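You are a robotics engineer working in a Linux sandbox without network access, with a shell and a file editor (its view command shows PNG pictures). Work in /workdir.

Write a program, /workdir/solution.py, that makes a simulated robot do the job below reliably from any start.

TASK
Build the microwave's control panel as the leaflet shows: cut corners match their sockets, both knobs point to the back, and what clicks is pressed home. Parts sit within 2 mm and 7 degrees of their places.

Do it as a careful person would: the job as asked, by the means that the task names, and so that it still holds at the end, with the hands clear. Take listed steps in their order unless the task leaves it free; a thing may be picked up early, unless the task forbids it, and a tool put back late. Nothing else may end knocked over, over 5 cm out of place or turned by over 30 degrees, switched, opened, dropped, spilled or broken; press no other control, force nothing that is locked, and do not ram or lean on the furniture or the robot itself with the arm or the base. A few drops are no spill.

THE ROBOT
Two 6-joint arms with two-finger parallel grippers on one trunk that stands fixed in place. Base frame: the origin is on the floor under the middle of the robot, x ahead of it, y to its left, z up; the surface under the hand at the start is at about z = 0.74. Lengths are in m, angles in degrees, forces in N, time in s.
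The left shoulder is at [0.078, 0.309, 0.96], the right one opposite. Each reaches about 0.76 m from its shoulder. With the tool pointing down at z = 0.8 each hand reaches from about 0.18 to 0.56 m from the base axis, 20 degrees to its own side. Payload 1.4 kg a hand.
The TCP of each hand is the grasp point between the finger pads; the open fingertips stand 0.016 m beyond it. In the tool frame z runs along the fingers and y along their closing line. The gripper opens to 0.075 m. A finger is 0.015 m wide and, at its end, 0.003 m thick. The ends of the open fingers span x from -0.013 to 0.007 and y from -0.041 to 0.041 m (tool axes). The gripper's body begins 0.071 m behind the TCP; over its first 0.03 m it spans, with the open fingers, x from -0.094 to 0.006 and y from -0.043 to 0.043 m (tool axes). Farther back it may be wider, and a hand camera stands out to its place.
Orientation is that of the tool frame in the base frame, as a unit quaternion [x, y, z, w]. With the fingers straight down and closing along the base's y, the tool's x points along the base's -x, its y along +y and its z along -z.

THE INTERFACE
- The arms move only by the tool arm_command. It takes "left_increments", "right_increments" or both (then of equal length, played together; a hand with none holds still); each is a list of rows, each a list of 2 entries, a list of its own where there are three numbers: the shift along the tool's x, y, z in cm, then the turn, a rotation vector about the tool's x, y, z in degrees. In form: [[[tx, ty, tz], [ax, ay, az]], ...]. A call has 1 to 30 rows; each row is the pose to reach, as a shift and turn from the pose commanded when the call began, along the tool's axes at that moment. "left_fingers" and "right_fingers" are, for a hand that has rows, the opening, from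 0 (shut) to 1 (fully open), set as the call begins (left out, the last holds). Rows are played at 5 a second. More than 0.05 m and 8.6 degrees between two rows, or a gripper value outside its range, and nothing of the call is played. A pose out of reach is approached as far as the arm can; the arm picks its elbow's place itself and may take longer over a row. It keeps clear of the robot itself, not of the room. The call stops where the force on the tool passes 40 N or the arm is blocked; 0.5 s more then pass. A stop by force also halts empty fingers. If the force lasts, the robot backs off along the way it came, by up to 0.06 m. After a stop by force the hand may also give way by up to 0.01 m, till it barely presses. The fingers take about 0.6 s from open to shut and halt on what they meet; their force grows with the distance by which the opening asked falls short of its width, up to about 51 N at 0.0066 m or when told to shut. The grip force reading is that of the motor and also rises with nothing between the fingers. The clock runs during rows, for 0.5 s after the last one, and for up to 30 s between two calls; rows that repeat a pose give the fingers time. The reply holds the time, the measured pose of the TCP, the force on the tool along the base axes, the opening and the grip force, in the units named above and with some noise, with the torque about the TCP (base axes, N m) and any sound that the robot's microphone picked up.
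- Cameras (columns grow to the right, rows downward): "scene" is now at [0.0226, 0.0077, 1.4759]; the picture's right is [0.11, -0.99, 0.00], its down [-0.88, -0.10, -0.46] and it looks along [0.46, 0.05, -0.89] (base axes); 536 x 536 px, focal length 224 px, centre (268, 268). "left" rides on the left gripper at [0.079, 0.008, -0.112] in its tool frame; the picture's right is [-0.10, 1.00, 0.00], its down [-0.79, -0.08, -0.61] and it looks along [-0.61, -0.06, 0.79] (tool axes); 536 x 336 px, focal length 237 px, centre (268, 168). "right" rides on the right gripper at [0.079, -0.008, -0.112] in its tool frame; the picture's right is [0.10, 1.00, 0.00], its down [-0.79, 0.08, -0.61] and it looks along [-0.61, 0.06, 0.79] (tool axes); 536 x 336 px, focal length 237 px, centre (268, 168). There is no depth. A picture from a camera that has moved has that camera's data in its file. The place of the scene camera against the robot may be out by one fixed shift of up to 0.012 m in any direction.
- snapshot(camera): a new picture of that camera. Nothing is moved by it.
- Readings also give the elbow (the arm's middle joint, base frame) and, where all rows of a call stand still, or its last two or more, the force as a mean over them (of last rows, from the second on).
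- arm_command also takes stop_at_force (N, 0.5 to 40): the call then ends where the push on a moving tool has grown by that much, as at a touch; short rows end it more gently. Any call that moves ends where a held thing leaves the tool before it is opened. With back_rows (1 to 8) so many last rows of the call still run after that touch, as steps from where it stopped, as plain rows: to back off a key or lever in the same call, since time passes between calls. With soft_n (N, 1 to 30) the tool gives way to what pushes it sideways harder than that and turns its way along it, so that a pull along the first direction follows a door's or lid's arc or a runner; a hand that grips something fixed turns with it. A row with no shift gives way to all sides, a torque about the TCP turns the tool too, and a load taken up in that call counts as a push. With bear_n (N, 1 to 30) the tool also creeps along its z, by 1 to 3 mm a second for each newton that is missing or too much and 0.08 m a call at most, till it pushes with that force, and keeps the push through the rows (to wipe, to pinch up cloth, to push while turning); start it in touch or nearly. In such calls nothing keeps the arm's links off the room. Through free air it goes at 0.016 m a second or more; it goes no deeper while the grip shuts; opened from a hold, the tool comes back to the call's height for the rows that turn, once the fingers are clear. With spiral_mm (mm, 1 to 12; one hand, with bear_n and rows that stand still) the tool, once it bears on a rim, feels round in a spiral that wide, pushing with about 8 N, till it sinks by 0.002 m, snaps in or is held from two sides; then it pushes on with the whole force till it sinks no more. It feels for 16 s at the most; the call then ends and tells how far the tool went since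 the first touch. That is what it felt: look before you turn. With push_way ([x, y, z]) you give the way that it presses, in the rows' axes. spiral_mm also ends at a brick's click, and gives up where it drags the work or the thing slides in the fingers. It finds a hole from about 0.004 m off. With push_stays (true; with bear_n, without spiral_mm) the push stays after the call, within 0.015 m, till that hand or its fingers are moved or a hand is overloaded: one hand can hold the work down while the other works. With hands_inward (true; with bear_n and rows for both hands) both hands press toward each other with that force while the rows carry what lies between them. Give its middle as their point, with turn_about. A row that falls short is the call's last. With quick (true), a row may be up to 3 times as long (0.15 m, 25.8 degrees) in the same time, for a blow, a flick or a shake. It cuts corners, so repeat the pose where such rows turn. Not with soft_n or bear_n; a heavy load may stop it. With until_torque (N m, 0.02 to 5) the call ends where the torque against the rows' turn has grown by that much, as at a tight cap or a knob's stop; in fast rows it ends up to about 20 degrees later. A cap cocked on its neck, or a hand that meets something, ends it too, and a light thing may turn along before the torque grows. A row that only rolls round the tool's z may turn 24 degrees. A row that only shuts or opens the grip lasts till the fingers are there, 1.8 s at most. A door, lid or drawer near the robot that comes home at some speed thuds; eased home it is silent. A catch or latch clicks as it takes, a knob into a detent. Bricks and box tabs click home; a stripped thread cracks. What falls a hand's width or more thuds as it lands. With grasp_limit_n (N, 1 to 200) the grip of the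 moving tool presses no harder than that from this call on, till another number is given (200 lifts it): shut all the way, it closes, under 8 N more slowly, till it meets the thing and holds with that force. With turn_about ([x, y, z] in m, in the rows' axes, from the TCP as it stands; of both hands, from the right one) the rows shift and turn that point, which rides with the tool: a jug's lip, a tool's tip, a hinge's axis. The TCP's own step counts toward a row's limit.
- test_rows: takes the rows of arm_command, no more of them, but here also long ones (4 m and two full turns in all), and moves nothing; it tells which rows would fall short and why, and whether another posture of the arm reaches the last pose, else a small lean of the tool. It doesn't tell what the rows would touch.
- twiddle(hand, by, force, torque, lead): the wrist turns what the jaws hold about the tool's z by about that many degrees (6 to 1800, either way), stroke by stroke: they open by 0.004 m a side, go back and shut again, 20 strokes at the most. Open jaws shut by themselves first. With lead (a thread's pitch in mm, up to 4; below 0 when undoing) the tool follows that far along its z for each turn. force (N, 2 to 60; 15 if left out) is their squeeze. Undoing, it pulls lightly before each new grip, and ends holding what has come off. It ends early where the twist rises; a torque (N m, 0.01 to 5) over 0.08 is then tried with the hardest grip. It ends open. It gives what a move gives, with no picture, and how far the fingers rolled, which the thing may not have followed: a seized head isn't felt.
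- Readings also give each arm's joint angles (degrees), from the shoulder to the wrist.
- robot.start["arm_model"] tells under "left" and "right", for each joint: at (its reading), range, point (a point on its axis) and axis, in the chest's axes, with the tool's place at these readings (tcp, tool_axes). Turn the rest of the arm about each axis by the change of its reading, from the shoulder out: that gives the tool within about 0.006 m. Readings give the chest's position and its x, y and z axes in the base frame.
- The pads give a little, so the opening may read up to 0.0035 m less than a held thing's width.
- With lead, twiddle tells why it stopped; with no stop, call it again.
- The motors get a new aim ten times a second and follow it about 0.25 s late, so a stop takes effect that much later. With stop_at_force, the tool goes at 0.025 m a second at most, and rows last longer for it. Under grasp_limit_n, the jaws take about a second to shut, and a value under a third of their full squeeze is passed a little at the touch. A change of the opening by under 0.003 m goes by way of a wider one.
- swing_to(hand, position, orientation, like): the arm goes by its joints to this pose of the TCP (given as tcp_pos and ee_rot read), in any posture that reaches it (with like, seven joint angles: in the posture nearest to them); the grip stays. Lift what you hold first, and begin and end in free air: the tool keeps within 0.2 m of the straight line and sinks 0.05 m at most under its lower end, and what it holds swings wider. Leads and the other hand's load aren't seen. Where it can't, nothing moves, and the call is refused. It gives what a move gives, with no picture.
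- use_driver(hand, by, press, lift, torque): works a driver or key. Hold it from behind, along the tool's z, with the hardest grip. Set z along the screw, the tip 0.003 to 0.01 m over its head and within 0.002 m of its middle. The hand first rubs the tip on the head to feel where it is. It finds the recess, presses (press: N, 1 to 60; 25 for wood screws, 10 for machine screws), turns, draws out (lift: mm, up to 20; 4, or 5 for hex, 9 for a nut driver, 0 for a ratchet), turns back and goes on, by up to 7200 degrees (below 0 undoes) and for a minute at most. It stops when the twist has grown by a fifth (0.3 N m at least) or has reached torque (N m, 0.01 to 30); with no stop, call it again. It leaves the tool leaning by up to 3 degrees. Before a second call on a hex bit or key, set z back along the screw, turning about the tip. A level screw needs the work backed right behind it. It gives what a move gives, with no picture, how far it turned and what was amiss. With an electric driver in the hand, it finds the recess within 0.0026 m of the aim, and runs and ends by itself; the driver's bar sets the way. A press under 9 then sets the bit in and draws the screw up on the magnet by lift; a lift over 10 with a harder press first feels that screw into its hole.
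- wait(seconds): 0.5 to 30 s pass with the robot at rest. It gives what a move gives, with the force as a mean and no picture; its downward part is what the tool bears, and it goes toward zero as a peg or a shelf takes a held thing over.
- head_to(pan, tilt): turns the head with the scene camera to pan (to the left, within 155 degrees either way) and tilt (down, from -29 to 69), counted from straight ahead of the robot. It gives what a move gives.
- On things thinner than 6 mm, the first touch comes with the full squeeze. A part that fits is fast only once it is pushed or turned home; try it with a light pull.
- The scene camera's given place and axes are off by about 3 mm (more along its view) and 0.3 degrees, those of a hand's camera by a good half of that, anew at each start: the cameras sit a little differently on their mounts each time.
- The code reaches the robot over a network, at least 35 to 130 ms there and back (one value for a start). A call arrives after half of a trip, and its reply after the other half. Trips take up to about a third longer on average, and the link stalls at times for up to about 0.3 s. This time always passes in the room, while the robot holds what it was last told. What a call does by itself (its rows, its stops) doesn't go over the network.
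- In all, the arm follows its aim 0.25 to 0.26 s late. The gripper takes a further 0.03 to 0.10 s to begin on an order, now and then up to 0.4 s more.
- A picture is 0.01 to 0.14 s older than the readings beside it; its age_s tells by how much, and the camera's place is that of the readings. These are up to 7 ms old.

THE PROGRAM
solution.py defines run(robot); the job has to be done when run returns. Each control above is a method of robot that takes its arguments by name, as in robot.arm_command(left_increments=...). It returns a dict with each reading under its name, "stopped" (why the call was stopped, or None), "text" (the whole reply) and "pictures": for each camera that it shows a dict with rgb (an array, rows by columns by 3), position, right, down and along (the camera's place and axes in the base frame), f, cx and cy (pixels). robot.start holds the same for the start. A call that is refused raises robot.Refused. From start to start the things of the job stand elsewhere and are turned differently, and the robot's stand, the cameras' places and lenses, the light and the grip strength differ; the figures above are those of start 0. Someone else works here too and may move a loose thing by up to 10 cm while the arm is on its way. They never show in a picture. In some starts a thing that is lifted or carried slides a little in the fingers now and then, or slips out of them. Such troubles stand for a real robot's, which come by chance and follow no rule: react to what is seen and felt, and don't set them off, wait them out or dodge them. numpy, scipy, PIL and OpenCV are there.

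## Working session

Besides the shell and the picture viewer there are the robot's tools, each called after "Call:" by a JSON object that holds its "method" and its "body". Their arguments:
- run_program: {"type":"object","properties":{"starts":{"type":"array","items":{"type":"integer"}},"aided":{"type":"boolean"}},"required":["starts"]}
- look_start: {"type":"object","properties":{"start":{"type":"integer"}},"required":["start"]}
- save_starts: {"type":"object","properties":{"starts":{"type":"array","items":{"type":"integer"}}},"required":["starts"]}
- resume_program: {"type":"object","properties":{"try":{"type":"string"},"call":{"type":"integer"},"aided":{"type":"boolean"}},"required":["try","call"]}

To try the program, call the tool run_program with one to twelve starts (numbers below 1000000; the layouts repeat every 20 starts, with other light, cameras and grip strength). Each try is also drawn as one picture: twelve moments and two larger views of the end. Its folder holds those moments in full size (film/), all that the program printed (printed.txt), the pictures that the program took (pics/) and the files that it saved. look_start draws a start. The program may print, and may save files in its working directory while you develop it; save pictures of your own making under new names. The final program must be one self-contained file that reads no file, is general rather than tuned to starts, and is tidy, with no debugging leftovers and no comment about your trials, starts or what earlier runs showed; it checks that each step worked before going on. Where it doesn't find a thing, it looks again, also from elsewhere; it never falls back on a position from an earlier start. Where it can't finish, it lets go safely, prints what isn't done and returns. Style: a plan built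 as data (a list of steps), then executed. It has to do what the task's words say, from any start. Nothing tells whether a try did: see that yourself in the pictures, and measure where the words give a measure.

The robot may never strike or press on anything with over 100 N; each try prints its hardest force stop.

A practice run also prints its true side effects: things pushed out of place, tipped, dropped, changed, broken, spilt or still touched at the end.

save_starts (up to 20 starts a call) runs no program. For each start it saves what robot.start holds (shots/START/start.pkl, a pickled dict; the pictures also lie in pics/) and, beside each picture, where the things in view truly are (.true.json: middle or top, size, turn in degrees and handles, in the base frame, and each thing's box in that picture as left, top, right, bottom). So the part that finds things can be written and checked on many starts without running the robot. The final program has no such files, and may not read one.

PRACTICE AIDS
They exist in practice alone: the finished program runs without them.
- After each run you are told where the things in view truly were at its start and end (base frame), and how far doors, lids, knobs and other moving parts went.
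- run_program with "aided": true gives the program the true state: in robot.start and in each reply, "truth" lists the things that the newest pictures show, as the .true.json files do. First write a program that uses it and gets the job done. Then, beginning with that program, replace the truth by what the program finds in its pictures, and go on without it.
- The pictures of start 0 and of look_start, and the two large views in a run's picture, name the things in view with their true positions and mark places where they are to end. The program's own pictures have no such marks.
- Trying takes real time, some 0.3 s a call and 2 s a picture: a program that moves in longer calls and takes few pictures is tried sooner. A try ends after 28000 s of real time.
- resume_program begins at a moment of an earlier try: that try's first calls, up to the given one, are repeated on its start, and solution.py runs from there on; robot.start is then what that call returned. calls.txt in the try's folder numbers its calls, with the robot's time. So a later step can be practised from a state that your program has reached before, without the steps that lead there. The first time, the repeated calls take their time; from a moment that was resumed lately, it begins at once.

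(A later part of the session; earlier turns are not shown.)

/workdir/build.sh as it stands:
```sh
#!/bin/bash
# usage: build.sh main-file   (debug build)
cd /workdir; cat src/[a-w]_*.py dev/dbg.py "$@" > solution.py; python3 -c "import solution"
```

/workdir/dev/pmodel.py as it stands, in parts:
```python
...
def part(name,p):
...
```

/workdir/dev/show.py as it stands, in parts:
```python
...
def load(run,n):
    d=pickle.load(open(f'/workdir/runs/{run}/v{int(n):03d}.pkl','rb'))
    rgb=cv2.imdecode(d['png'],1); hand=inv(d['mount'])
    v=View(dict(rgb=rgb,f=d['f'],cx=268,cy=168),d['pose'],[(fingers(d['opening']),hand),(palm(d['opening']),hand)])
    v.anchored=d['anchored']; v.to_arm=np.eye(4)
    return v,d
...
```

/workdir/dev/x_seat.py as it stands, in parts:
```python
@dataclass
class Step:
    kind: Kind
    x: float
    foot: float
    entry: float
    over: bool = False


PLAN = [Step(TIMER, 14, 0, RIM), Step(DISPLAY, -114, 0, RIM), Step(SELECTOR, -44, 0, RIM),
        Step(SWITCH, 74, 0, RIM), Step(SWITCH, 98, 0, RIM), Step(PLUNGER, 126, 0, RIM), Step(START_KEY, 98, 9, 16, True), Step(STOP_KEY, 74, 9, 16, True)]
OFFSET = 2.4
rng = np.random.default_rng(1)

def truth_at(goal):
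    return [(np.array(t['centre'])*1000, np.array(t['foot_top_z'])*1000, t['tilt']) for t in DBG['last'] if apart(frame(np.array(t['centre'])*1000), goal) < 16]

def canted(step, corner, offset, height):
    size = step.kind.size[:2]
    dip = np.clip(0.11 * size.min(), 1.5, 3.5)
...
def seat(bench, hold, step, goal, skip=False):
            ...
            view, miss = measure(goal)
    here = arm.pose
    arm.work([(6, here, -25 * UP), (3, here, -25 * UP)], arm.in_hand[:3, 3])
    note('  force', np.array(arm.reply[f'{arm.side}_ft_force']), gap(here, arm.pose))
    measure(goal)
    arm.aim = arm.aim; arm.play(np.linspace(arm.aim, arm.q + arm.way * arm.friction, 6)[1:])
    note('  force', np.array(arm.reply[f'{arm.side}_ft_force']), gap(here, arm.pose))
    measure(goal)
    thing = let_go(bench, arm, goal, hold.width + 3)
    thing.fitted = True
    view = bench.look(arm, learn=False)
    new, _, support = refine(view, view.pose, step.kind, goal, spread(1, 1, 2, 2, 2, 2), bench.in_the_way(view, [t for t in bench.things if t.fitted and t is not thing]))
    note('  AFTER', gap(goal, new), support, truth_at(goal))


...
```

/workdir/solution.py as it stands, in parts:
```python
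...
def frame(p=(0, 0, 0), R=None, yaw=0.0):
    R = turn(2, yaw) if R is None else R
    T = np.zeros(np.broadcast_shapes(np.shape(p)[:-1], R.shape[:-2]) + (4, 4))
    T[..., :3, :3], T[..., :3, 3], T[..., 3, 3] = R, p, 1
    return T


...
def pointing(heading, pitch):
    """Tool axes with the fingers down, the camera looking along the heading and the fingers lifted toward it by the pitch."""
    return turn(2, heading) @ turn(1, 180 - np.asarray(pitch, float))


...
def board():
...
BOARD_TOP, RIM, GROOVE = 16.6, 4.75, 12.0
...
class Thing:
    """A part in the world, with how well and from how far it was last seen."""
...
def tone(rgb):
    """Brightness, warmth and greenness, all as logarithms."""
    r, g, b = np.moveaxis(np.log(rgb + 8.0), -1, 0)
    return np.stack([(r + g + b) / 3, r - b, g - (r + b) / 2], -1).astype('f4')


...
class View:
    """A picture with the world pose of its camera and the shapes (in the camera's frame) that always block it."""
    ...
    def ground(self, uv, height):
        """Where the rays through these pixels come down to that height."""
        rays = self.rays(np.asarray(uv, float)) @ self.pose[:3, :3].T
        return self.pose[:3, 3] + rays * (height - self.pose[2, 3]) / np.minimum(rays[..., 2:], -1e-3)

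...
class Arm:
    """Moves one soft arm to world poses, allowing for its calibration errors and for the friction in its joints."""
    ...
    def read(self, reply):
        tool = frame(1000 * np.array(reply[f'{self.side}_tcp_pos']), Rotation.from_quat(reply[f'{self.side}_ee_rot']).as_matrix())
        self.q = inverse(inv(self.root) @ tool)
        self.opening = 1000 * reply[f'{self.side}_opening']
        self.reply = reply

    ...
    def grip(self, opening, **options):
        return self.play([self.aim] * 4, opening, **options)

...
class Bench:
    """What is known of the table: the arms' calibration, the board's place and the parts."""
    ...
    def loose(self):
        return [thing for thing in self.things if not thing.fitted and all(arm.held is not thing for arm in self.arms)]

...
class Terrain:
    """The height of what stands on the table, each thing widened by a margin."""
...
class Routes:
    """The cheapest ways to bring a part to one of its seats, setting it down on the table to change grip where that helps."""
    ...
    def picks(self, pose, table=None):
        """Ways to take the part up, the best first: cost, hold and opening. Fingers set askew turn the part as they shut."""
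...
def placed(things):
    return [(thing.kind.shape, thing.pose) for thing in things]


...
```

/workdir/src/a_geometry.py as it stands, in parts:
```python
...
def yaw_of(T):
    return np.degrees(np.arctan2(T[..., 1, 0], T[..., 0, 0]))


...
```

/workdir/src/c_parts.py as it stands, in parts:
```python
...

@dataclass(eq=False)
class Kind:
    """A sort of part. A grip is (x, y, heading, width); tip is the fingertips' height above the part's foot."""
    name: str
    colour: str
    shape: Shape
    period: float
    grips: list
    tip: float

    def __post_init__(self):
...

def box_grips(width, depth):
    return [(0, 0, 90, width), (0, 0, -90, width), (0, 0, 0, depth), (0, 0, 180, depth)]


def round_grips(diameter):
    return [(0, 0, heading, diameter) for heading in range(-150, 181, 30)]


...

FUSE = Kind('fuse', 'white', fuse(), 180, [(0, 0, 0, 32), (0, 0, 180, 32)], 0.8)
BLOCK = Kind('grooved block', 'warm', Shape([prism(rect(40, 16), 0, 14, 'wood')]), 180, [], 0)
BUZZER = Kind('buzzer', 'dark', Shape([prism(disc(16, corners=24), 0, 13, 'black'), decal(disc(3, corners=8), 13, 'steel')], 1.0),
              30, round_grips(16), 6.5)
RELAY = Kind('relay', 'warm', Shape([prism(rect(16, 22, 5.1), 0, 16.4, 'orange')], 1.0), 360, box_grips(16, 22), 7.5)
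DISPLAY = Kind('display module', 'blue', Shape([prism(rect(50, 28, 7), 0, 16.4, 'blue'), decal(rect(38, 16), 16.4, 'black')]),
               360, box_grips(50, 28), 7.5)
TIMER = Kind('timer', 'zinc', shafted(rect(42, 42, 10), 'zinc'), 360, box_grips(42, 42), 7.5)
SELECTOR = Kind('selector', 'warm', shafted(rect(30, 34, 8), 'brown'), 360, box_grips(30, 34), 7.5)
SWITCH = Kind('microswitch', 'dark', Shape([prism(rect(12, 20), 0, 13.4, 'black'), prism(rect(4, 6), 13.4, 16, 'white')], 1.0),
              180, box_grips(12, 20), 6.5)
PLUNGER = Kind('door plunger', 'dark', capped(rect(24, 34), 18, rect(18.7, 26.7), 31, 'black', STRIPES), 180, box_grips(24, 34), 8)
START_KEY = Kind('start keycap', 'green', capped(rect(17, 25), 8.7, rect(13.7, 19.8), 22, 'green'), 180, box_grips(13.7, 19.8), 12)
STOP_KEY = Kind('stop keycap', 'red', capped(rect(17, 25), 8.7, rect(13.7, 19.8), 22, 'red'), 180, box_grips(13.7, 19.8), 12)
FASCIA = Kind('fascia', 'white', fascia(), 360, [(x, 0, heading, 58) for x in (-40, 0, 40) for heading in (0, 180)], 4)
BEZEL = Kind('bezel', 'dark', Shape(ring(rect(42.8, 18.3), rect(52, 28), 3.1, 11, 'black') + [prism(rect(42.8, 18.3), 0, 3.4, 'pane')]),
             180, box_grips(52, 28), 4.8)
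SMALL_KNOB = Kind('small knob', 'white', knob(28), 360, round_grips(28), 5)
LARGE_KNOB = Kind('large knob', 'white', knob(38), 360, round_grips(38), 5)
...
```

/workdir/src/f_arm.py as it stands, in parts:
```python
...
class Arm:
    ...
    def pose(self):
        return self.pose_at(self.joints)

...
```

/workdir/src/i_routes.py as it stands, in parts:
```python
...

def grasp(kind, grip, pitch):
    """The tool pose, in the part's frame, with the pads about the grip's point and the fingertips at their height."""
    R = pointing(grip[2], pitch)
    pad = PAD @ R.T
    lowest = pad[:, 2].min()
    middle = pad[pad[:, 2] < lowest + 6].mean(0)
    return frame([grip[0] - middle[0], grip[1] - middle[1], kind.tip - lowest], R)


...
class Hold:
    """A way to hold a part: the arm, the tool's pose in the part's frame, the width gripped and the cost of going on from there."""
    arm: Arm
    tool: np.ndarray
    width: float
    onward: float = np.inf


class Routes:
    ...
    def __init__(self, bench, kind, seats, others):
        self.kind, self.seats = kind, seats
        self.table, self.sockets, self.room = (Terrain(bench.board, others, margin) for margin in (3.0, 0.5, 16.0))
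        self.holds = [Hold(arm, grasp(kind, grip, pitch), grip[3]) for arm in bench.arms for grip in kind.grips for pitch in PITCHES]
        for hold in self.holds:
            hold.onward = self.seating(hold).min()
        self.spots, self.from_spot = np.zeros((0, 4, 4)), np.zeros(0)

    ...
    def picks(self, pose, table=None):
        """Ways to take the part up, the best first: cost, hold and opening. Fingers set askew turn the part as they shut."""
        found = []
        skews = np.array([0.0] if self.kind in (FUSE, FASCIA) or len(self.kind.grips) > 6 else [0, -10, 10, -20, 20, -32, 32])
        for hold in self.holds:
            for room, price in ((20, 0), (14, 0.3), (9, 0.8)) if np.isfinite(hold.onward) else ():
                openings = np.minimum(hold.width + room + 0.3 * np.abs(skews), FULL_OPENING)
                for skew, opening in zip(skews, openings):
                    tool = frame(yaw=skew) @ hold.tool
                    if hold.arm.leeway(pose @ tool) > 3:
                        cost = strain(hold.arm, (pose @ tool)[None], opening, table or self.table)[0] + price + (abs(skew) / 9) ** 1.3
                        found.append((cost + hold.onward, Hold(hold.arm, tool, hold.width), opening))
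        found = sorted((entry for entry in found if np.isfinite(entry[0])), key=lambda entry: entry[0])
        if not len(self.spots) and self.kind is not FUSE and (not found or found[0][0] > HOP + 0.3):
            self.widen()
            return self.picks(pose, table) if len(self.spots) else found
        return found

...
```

View /tmp/z.png

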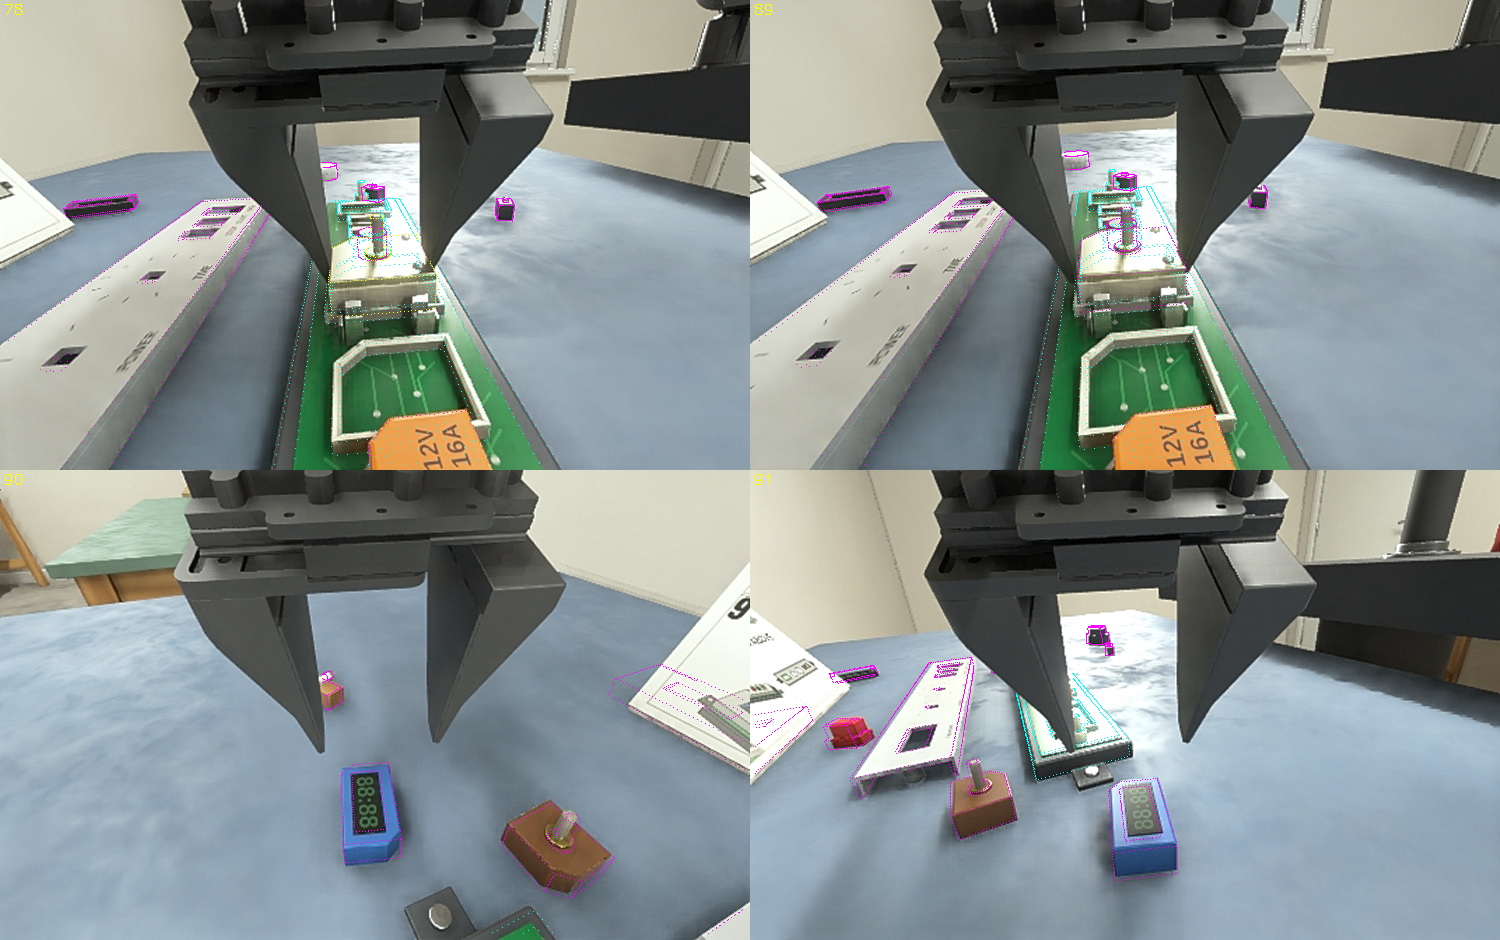

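```bash
cd /workdir
python3 - <<'E'
s=open('src/c_parts.py').read()
s=s.replace('''@dataclass(eq=False)
class Kind:
    """A sort of part. A grip is (x, y, heading, width); tip is the fingertips' height above the part's foot."""
    name: str
    colour: str
    shape: Shape
    period: float
    grips: list
    tip: float
''','''@dataclass
class Grip:
    """Where the fingers take a part: along its x, at which heading, how wide, with their tips how high, and how much wider they may open."""
    x: float
    heading: float
    width: float
    tip: float
    room: float = 20.0


@dataclass(eq=False)
class Kind:
    """A sort of part; it looks the same when turned by its period."""
    name: str
    colour: str
    shape: Shape
    period: float
    grips: list
''')
s=s.replace('''def box_grips(width, depth):
    return [(0, 0, 90, width), (0, 0, -90, width), (0, 0, 0, depth), (0, 0, 180, depth)]


def round_grips(diameter):
    return [(0, 0, heading, diameter) for heading in range(-150, 181, 30)]
''','''def box_grips(width, depth, tip):
    return [Grip(0, heading, width if heading % 180 else depth, tip) for heading in (-90, 0, 90, 180)]


def round_grips(diameter, tip):
    return [Grip(0, heading, diameter, tip) for heading in range(-150, 181, 30)]
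''')
import re
s=re.sub(r"((?:box|round)_grips\([\d., ]+)\), ([\d.]+)\)",r"\1, \2))",s)
s=s.replace("[(0, 0, 0, 32), (0, 0, 180, 32)], 0.8)","[Grip(0, heading, 32, 0.8) for heading in (0, 180)])")
s=s.replace("180, [], 0)","180, [])")
s=s.replace("360, [(x, 0, heading, 58) for x in (-40, 0, 40) for heading in (0, 180)], 4)","""360, [Grip(x, heading, 58, 5) for x in (-30, 0, 30) for heading in (0, 180)]
              + [Grip(98.8, heading, 34.8, 9.5, 11) for heading in (-90, 90)])""")
open('src/c_parts.py','w').write(s)
s=open('src/i_routes.py').read()
s=s.replace('''def grasp(kind, grip, pitch):''','''def grasp(grip, pitch):''').replace("pointing(grip[2], pitch)","pointing(grip.heading, pitch)").replace("[grip[0] - middle[0], grip[1] - middle[1], kind.tip - lowest]","[grip.x - middle[0], -middle[1], grip.tip - lowest]")
s=s.replace('''the width gripped and the cost of going on from there."""
    arm: Arm
    tool: np.ndarray
    width: float''','''the grip and the cost of going on from there."""
    arm: Arm
    tool: np.ndarray
    grip: Grip''')
s=s.replace("Hold(arm, grasp(kind, grip, pitch), grip[3])","Hold(arm, grasp(grip, pitch), grip)").replace("hold.width","hold.grip.width").replace("Hold(hold.arm, tool, hold.grip.width)","Hold(hold.arm, tool, hold.grip)")
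s=s.replace("hold.grip.width + 18,","hold.grip.width + 0.9 * hold.grip.room,").replace("((20, 0), (14, 0.3), (9, 0.8))","((1, 0), (0.7, 0.3), (0.45, 0.8))").replace("hold.grip.width + room +","hold.grip.width + room * hold.grip.room +")
open('src/i_routes.py','w').write(s)
E
grep -n "Kind(" -A1 src/c_parts.py | cut -c1-170; ./build.sh dev/x_seat.py
cat > dev/plansim.py <<'E'
import sys,pickle,json,glob,time
sys.path.insert(0,'/workdir')
from solution import *
class R: pass
NAMES={'power selector':SELECTOR,'clockwork timer':TIMER,'stop keycap':STOP_KEY,'start keycap':START_KEY,'door plunger':PLUNGER,'display module':DISPLAY,'relay':RELAY,'buzzer':BUZZER,'line fuse':FUSE,'microswitch':SWITCH,'fascia':FASCIA,'display bezel':BEZEL,'small knob':SMALL_KNOB,'large knob':LARGE_KNOB,'grooved block':BLOCK}
def layout(s):
    d={}
    for f in glob.glob(f'/workdir/shots/{s}/pics/*.true.json'):
        j=json.load(open(f))
        for t in (j if isinstance(j,list) else j.get('things',[])): d[(t['name'],round(t['centre'][0],2),round(t['centre'][1],2))]=t
    return list(d.values())
if __name__=='__main__':
    for s in range(20):
        L=layout(s); print(s,len(L),[(t['name'][-7:],t['centre'][:2],t['yaw']) for t in L if t['name'] not in NAMES or t['name']=='fascia' or np.hypot(t['centre'][0]-.06,abs(t['centre'][1])-.3)>.62])
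E
python3 dev/plansim.py; ls dev/*.pk*
```

```text
99:FUSE = Kind('fuse', 'white', fuse(), 180, [Grip(0, heading, 32, 0.8) for heading in (0, 180)])
100:BLOCK = Kind('grooved block', 'warm', Shape([prism(rect(40, 16), 0, 14, 'wood')]), 180, [])
101:BUZZER = Kind('buzzer', 'dark', Shape([prism(disc(16, corners=24), 0, 13, 'black'), decal(disc(3, corners=8), 13, 'steel')], 1.0),
102-              30, round_grips(16, 6.5))
103:RELAY = Kind('relay', 'warm', Shape([prism(rect(16, 22, 5.1), 0, 16.4, 'orange')], 1.0), 360, box_grips(16, 22, 7.5))
104:DISPLAY = Kind('display module', 'blue', Shape([prism(rect(50, 28, 7), 0, 16.4, 'blue'), decal(rect(38, 16), 16.4, 'black')]),
105-               360, box_grips(50, 28, 7.5))
106:TIMER = Kind('timer', 'zinc', shafted(rect(42, 42, 10), 'zinc'), 360, box_grips(42, 42, 7.5))
107:SELECTOR = Kind('selector', 'warm', shafted(rect(30, 34, 8), 'brown'), 360, box_grips(30, 34, 7.5))
108:SWITCH = Kind('microswitch', 'dark', Shape([prism(rect(12, 20), 0, 13.4, 'black'), prism(rect(4, 6), 13.4, 16, 'white')], 1.0),
109-              180, box_grips(12, 20, 6.5))
110:PLUNGER = Kind('door plunger', 'dark', capped(rect(24, 34), 18, rect(18.7, 26.7), 31, 'black', STRIPES), 180, box_grips(24, 34, 8))
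111:START_KEY = Kind('start keycap', 'green', capped(rect(17, 25), 8.7, rect(13.7, 19.8), 22, 'green'), 180, box_grips(13.7, 19.8, 12))
112:STOP_KEY = Kind('stop keycap', 'red', capped(rect(17, 25), 8.7, rect(13.7, 19.8), 22, 'red'), 180, box_grips(13.7, 19.8, 12))
113:FASCIA = Kind('fascia', 'white', fascia(), 360, [Grip(x, heading, 58, 5) for x in (-30, 0, 30) for heading in (0, 180)]
114-              + [Grip(98.8, heading, 34.8, 9.5, 11) for heading in (-90, 90)])
115:BEZEL = Kind('bezel', 'dark', Shape(ring(rect(42.8, 18.3), rect(52, 28), 3.1, 11, 'black') + [prism(rect(42.8, 18.3), 0, 3.4, 'pane')]),
116-             180, box_grips(52, 28, 4.8))
117:SMALL_KNOB = Kind('small knob', 'white', knob(28), 360, round_grips(28, 5))
118:LARGE_KNOB = Kind('large knob', 'white', knob(38), 360, round_grips(38, 5))
119-KINDS = (FUSE, BLOCK, BUZZER, RELAY, DISPLAY, TIMER, SELECTOR, SWITCH, PLUNGER, START_KEY, STOP_KEY, FASCIA, BEZEL, SMALL_KNOB, LARGE_KNOB)
0 15 [(' keycap', [0.683, 0.011], 75.0), ('fascia', [0.618, -0.048], -90.0), ('y bezel', [0.754, -0.238], -159.0)]
1 16 [('elector', [0.739, 0.31], -87.0), ('fascia', [0.303, 0.139], -96.0)]
2 16 [('fascia', [0.621, 0.063], 109.0)]
3 16 [('buzzer', [0.678, 0.064], 174.0), ('fascia', [0.607, -0.038], -87.0)]
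4 16 [('fascia', [0.618, -0.12], -94.0)]
5 16 [(' keycap', [0.699, -0.183], -22.0), ('fascia', [0.67, 0.12], 101.0)]
6 16 [('fascia', [0.632, 0.126], -68.0)]
7 16 [('fascia', [0.635, -0.014], -89.0)]
8 16 [('elector', [0.707, 0.332], -17.0), ('fascia', [0.631, -0.041], 105.0)]
9 16 [('oswitch', [0.704, -0.247], 179.0), ('fascia', [0.654, -0.048], 86.0), ('ge knob', [0.783, -0.246], -65.0)]
10 16 [(' keycap', [0.704, -0.157], 142.0), ('fascia', [0.63, -0.078], -90.0)]
11 16 [('k timer', [0.664, 0.129], -178.0), ('fascia', [0.628, -0.07], 73.0)]
12 16 [('fascia', [0.624, 0.06], -78.0)]
13 16 [('fascia', [0.599, 0.072], -94.0)]
14 15 [('k timer', [0.692, 0.434], 170.0), ('relay', [0.726, 0.365], -68.0), ('fascia', [0.43, 0.349], -176.0)]
15 14 [('fascia', [0.709, -0.046], -102.0)]
16 16 [('oswitch', [0.707, -0.315], 135.0), ('fascia', [0.675, -0.111], 92.0)]
17 16 [('oswitch', [0.739, -0.157], -158.0), ('fascia', [0.597, -0.101], -87.0)]
18 14 [('fascia', [0.611, 0.071], -88.0)]
19 16 [('plunger', [0.744, -0.329], -62.0), (' module', [0.764, 0.272], 111.0), ('fascia', [0.645, -0.062], -94.0)]
dev/ba.pkl
dev/fb18.pkl
dev/fb7.pkl
dev/fb9.pkl
dev/fing.pkl
```

```bash
cd /workdir && cat > dev/plansim.py <<'E'
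import sys,pickle,json,glob,time
sys.path.insert(0,'/workdir')
from solution import *
class R: pass
NAMES={'power selector':SELECTOR,'clockwork timer':TIMER,'stop keycap':STOP_KEY,'start keycap':START_KEY,'door plunger':PLUNGER,'display module':DISPLAY,'relay':RELAY,'buzzer':BUZZER,'line fuse':FUSE,'microswitch':SWITCH,'fascia':FASCIA,'display bezel':BEZEL,'small knob':SMALL_KNOB,'large knob':LARGE_KNOB,'grooved block':BLOCK}
def layout(s):
    d={}
    for f in glob.glob(f'/workdir/shots/{s}/pics/*.true.json'):
        j=json.load(open(f))
        for t in j.get('things',[]): d[(t['name'],round(t['centre'][0],2),round(t['centre'][1],2))]=t
    return list(d.values())
def bench_of(s):
    r=R(); r.start=pickle.load(open(f'/workdir/shots/{s}/start.pkl','rb'))
    b=Bench(r); p=r.start['pictures']['scene']
    v=View(p,frame(1000*np.array(p['position'])-[0,0,740],np.c_[p['right'],p['down'],p['along']]))
    g=np.argwhere(v.tone[...,2]>0.3)[:,::-1]; P=v.ground(g,16)[:,:2]; P=P[(P[:,0]>440)&(P[:,0]<610)&(abs(P[:,1])<320)]
    m=np.median(P,0); P=P[(abs(P-m)<[40,190]).all(1)]; m=(np.percentile(P,2,axis=0)+np.percentile(P,98,axis=0))/2
    b.board=frame([*m,BOARD_TOP],yaw=-90)
    b.things=[Thing(NAMES[t['name']],frame([t['centre'][0]*1000,t['centre'][1]*1000,12*(t['name']=='line fuse')],yaw=t['yaw'])) for t in layout(s) if t['name'] in NAMES]
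    return b
STEPS=[(FUSE,-18,7.5),(BUZZER,50,0),(RELAY,-74,0),(DISPLAY,-114,0),(TIMER,14,0),(SELECTOR,-44,0),(SWITCH,74,0),(SWITCH,98,0),(PLUNGER,126,0),(START_KEY,98,9),(STOP_KEY,74,9),(FASCIA,0,7),(BEZEL,-114,20),(SMALL_KNOB,-44,24.5),(LARGE_KNOB,14,24.5)]
if __name__=='__main__':
    for s in map(int,sys.argv[1:]):
        b=bench_of(s); out=[]; first=list(b.things); t0=time.time()
        for kind,x,z in STEPS:
            seats=b.board@frame([x,0,z],yaw=np.arange(0,360,kind.period))
            th=next((t for t in b.loose() if t.kind is kind),None)
            if th is None:
                b.things.append(Thing(kind,seats[0],fitted=True)); continue
            r=Routes(b,kind,seats,placed(t for t in b.things if t is not th)); p=r.picks(th.pose)
            c=p[0][0] if p else np.inf
            if c>1.5:
                p0=r.picks(th.pose,Terrain(b.board,placed(t for t in first if t.kind is not kind),3.0)); 
                out.append(f"{kind.name[-6:]} {c:.1f}/{p0[0][0] if p0 else np.inf:.1f}")
            b.things.remove(th); b.things.append(Thing(kind,seats[0],fitted=True))
        print(s,b.board[:2,3].round(),out,round(time.time()-t0),flush=True)
E
(python3 dev/plansim.py 0 1 2 3 4 5 6 7 8 9 > /tmp/a.txt & python3 dev/plansim.py 10 11 12 13 14 15 16 17 18 19 > /tmp/b.txt; wait); cat /tmp/a.txt /tmp/b.txt
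```

```text
0 [496. -20.] ['keycap 3.0/3.0', 'bezel 4.6/4.6'] 5
1 [516.  77.] [] 9
2 [510.  87.] [] 13
3 [507. -70.] [] 12
4 [514.  29.] ['timer inf/inf'] 14
5 [560.  30.] ['keycap 2.1/2.1', 'fascia 1.6/1.6'] 14
6 [504.  29.] [] 8
7 [506. -12.] ['lunger 1.9/1.9'] 8
8 [509.  83.] [] 7
9 [503. -35.] ['fascia inf/1.8', 'e knob inf/inf'] 8
10 [502. -22.] ['keycap 2.5/2.5'] 6
11 [506.   8.] ['timer 1.6/1.4', 'fascia 1.7/1.7'] 8
12 [514. 129.] [] 8
13 [509.  52.] [] 11
14 [503. 125.] ['relay 1.6/1.6', 'timer 1.7/1.7'] 13
15 [543. -87.] ['fascia inf/2.3'] 11
16 [503. -75.] ['switch 2.4/2.4', 'fascia inf/inf'] 8
17 [505. -16.] ['switch inf/inf'] 8
18 [500.  89.] ['fascia 1.5/1.4'] 7
19 [554. -57.] ['module 7.6/7.6', 'lunger 3.6/3.6'] 8
```

```bash
cd /workdir && sed -i 's/+ \[Grip(98.8, heading, 34.8, 9.5, 11) for heading in (-90, 90)\])/+ [Grip(x, heading, width, 9.5, 11) for x, width in ((98.8, 34.8), (-147.9, 24.2), (147.9, 24.2)) for heading in (-90, 90)])/' src/c_parts.py && ./build.sh dev/x_seat.py && python3 dev/plansim.py 9 15 16 5 && python3 - <<'E'
import sys; sys.path[:0]=['/workdir','/workdir/dev']
from plansim import *
b=bench_of(4)
print([(t.kind.name,t.pose[:2,3].round().tolist(),round(yaw_of(t.pose))) for t in b.things])
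print(b.robot.start['arm_model']['left']['range'])
E
```

```text
9 [503. -35.] ['e knob inf/inf'] 10
15 [543. -87.] ['fascia 2.4/1.5'] 11
16 [503. -75.] ['switch 2.4/2.4'] 8
5 [560.  30.] ['keycap 2.1/2.1', 'fascia 1.6/1.6'] 14
[('selector', [586.0, 86.0], 175), ('timer', [484.0, 159.0], -168), ('stop keycap', [361.0, -302.0], -20), ('start keycap', [388.0, -225.0], -125), ('door plunger', [597.0, -453.0], -49), ('display module', [571.0, 236.0], 45), ('relay', [347.0, 18.0], -96), ('buzzer', [569.0, 358.0], 25), ('fuse', [411.0, 185.0], -66), ('microswitch', [487.0, -336.0], 76), ('microswitch', [361.0, -151.0], -27), ('fascia', [618.0, -120.0], -94), ('bezel', [583.0, -377.0], 121), ('small knob', [467.0, -455.0], 102), ('large knob', [412.0, -12.0], -95), ('grooved block', [411.0, 185.0], -66)]
[[-148.0, 173.0], [-88.0, 118.0], [0.0, 0.0], [2.0, 175.0], [-88.0, 88.0], [2.0, 178.0], [-118.0, 118.0]]
```

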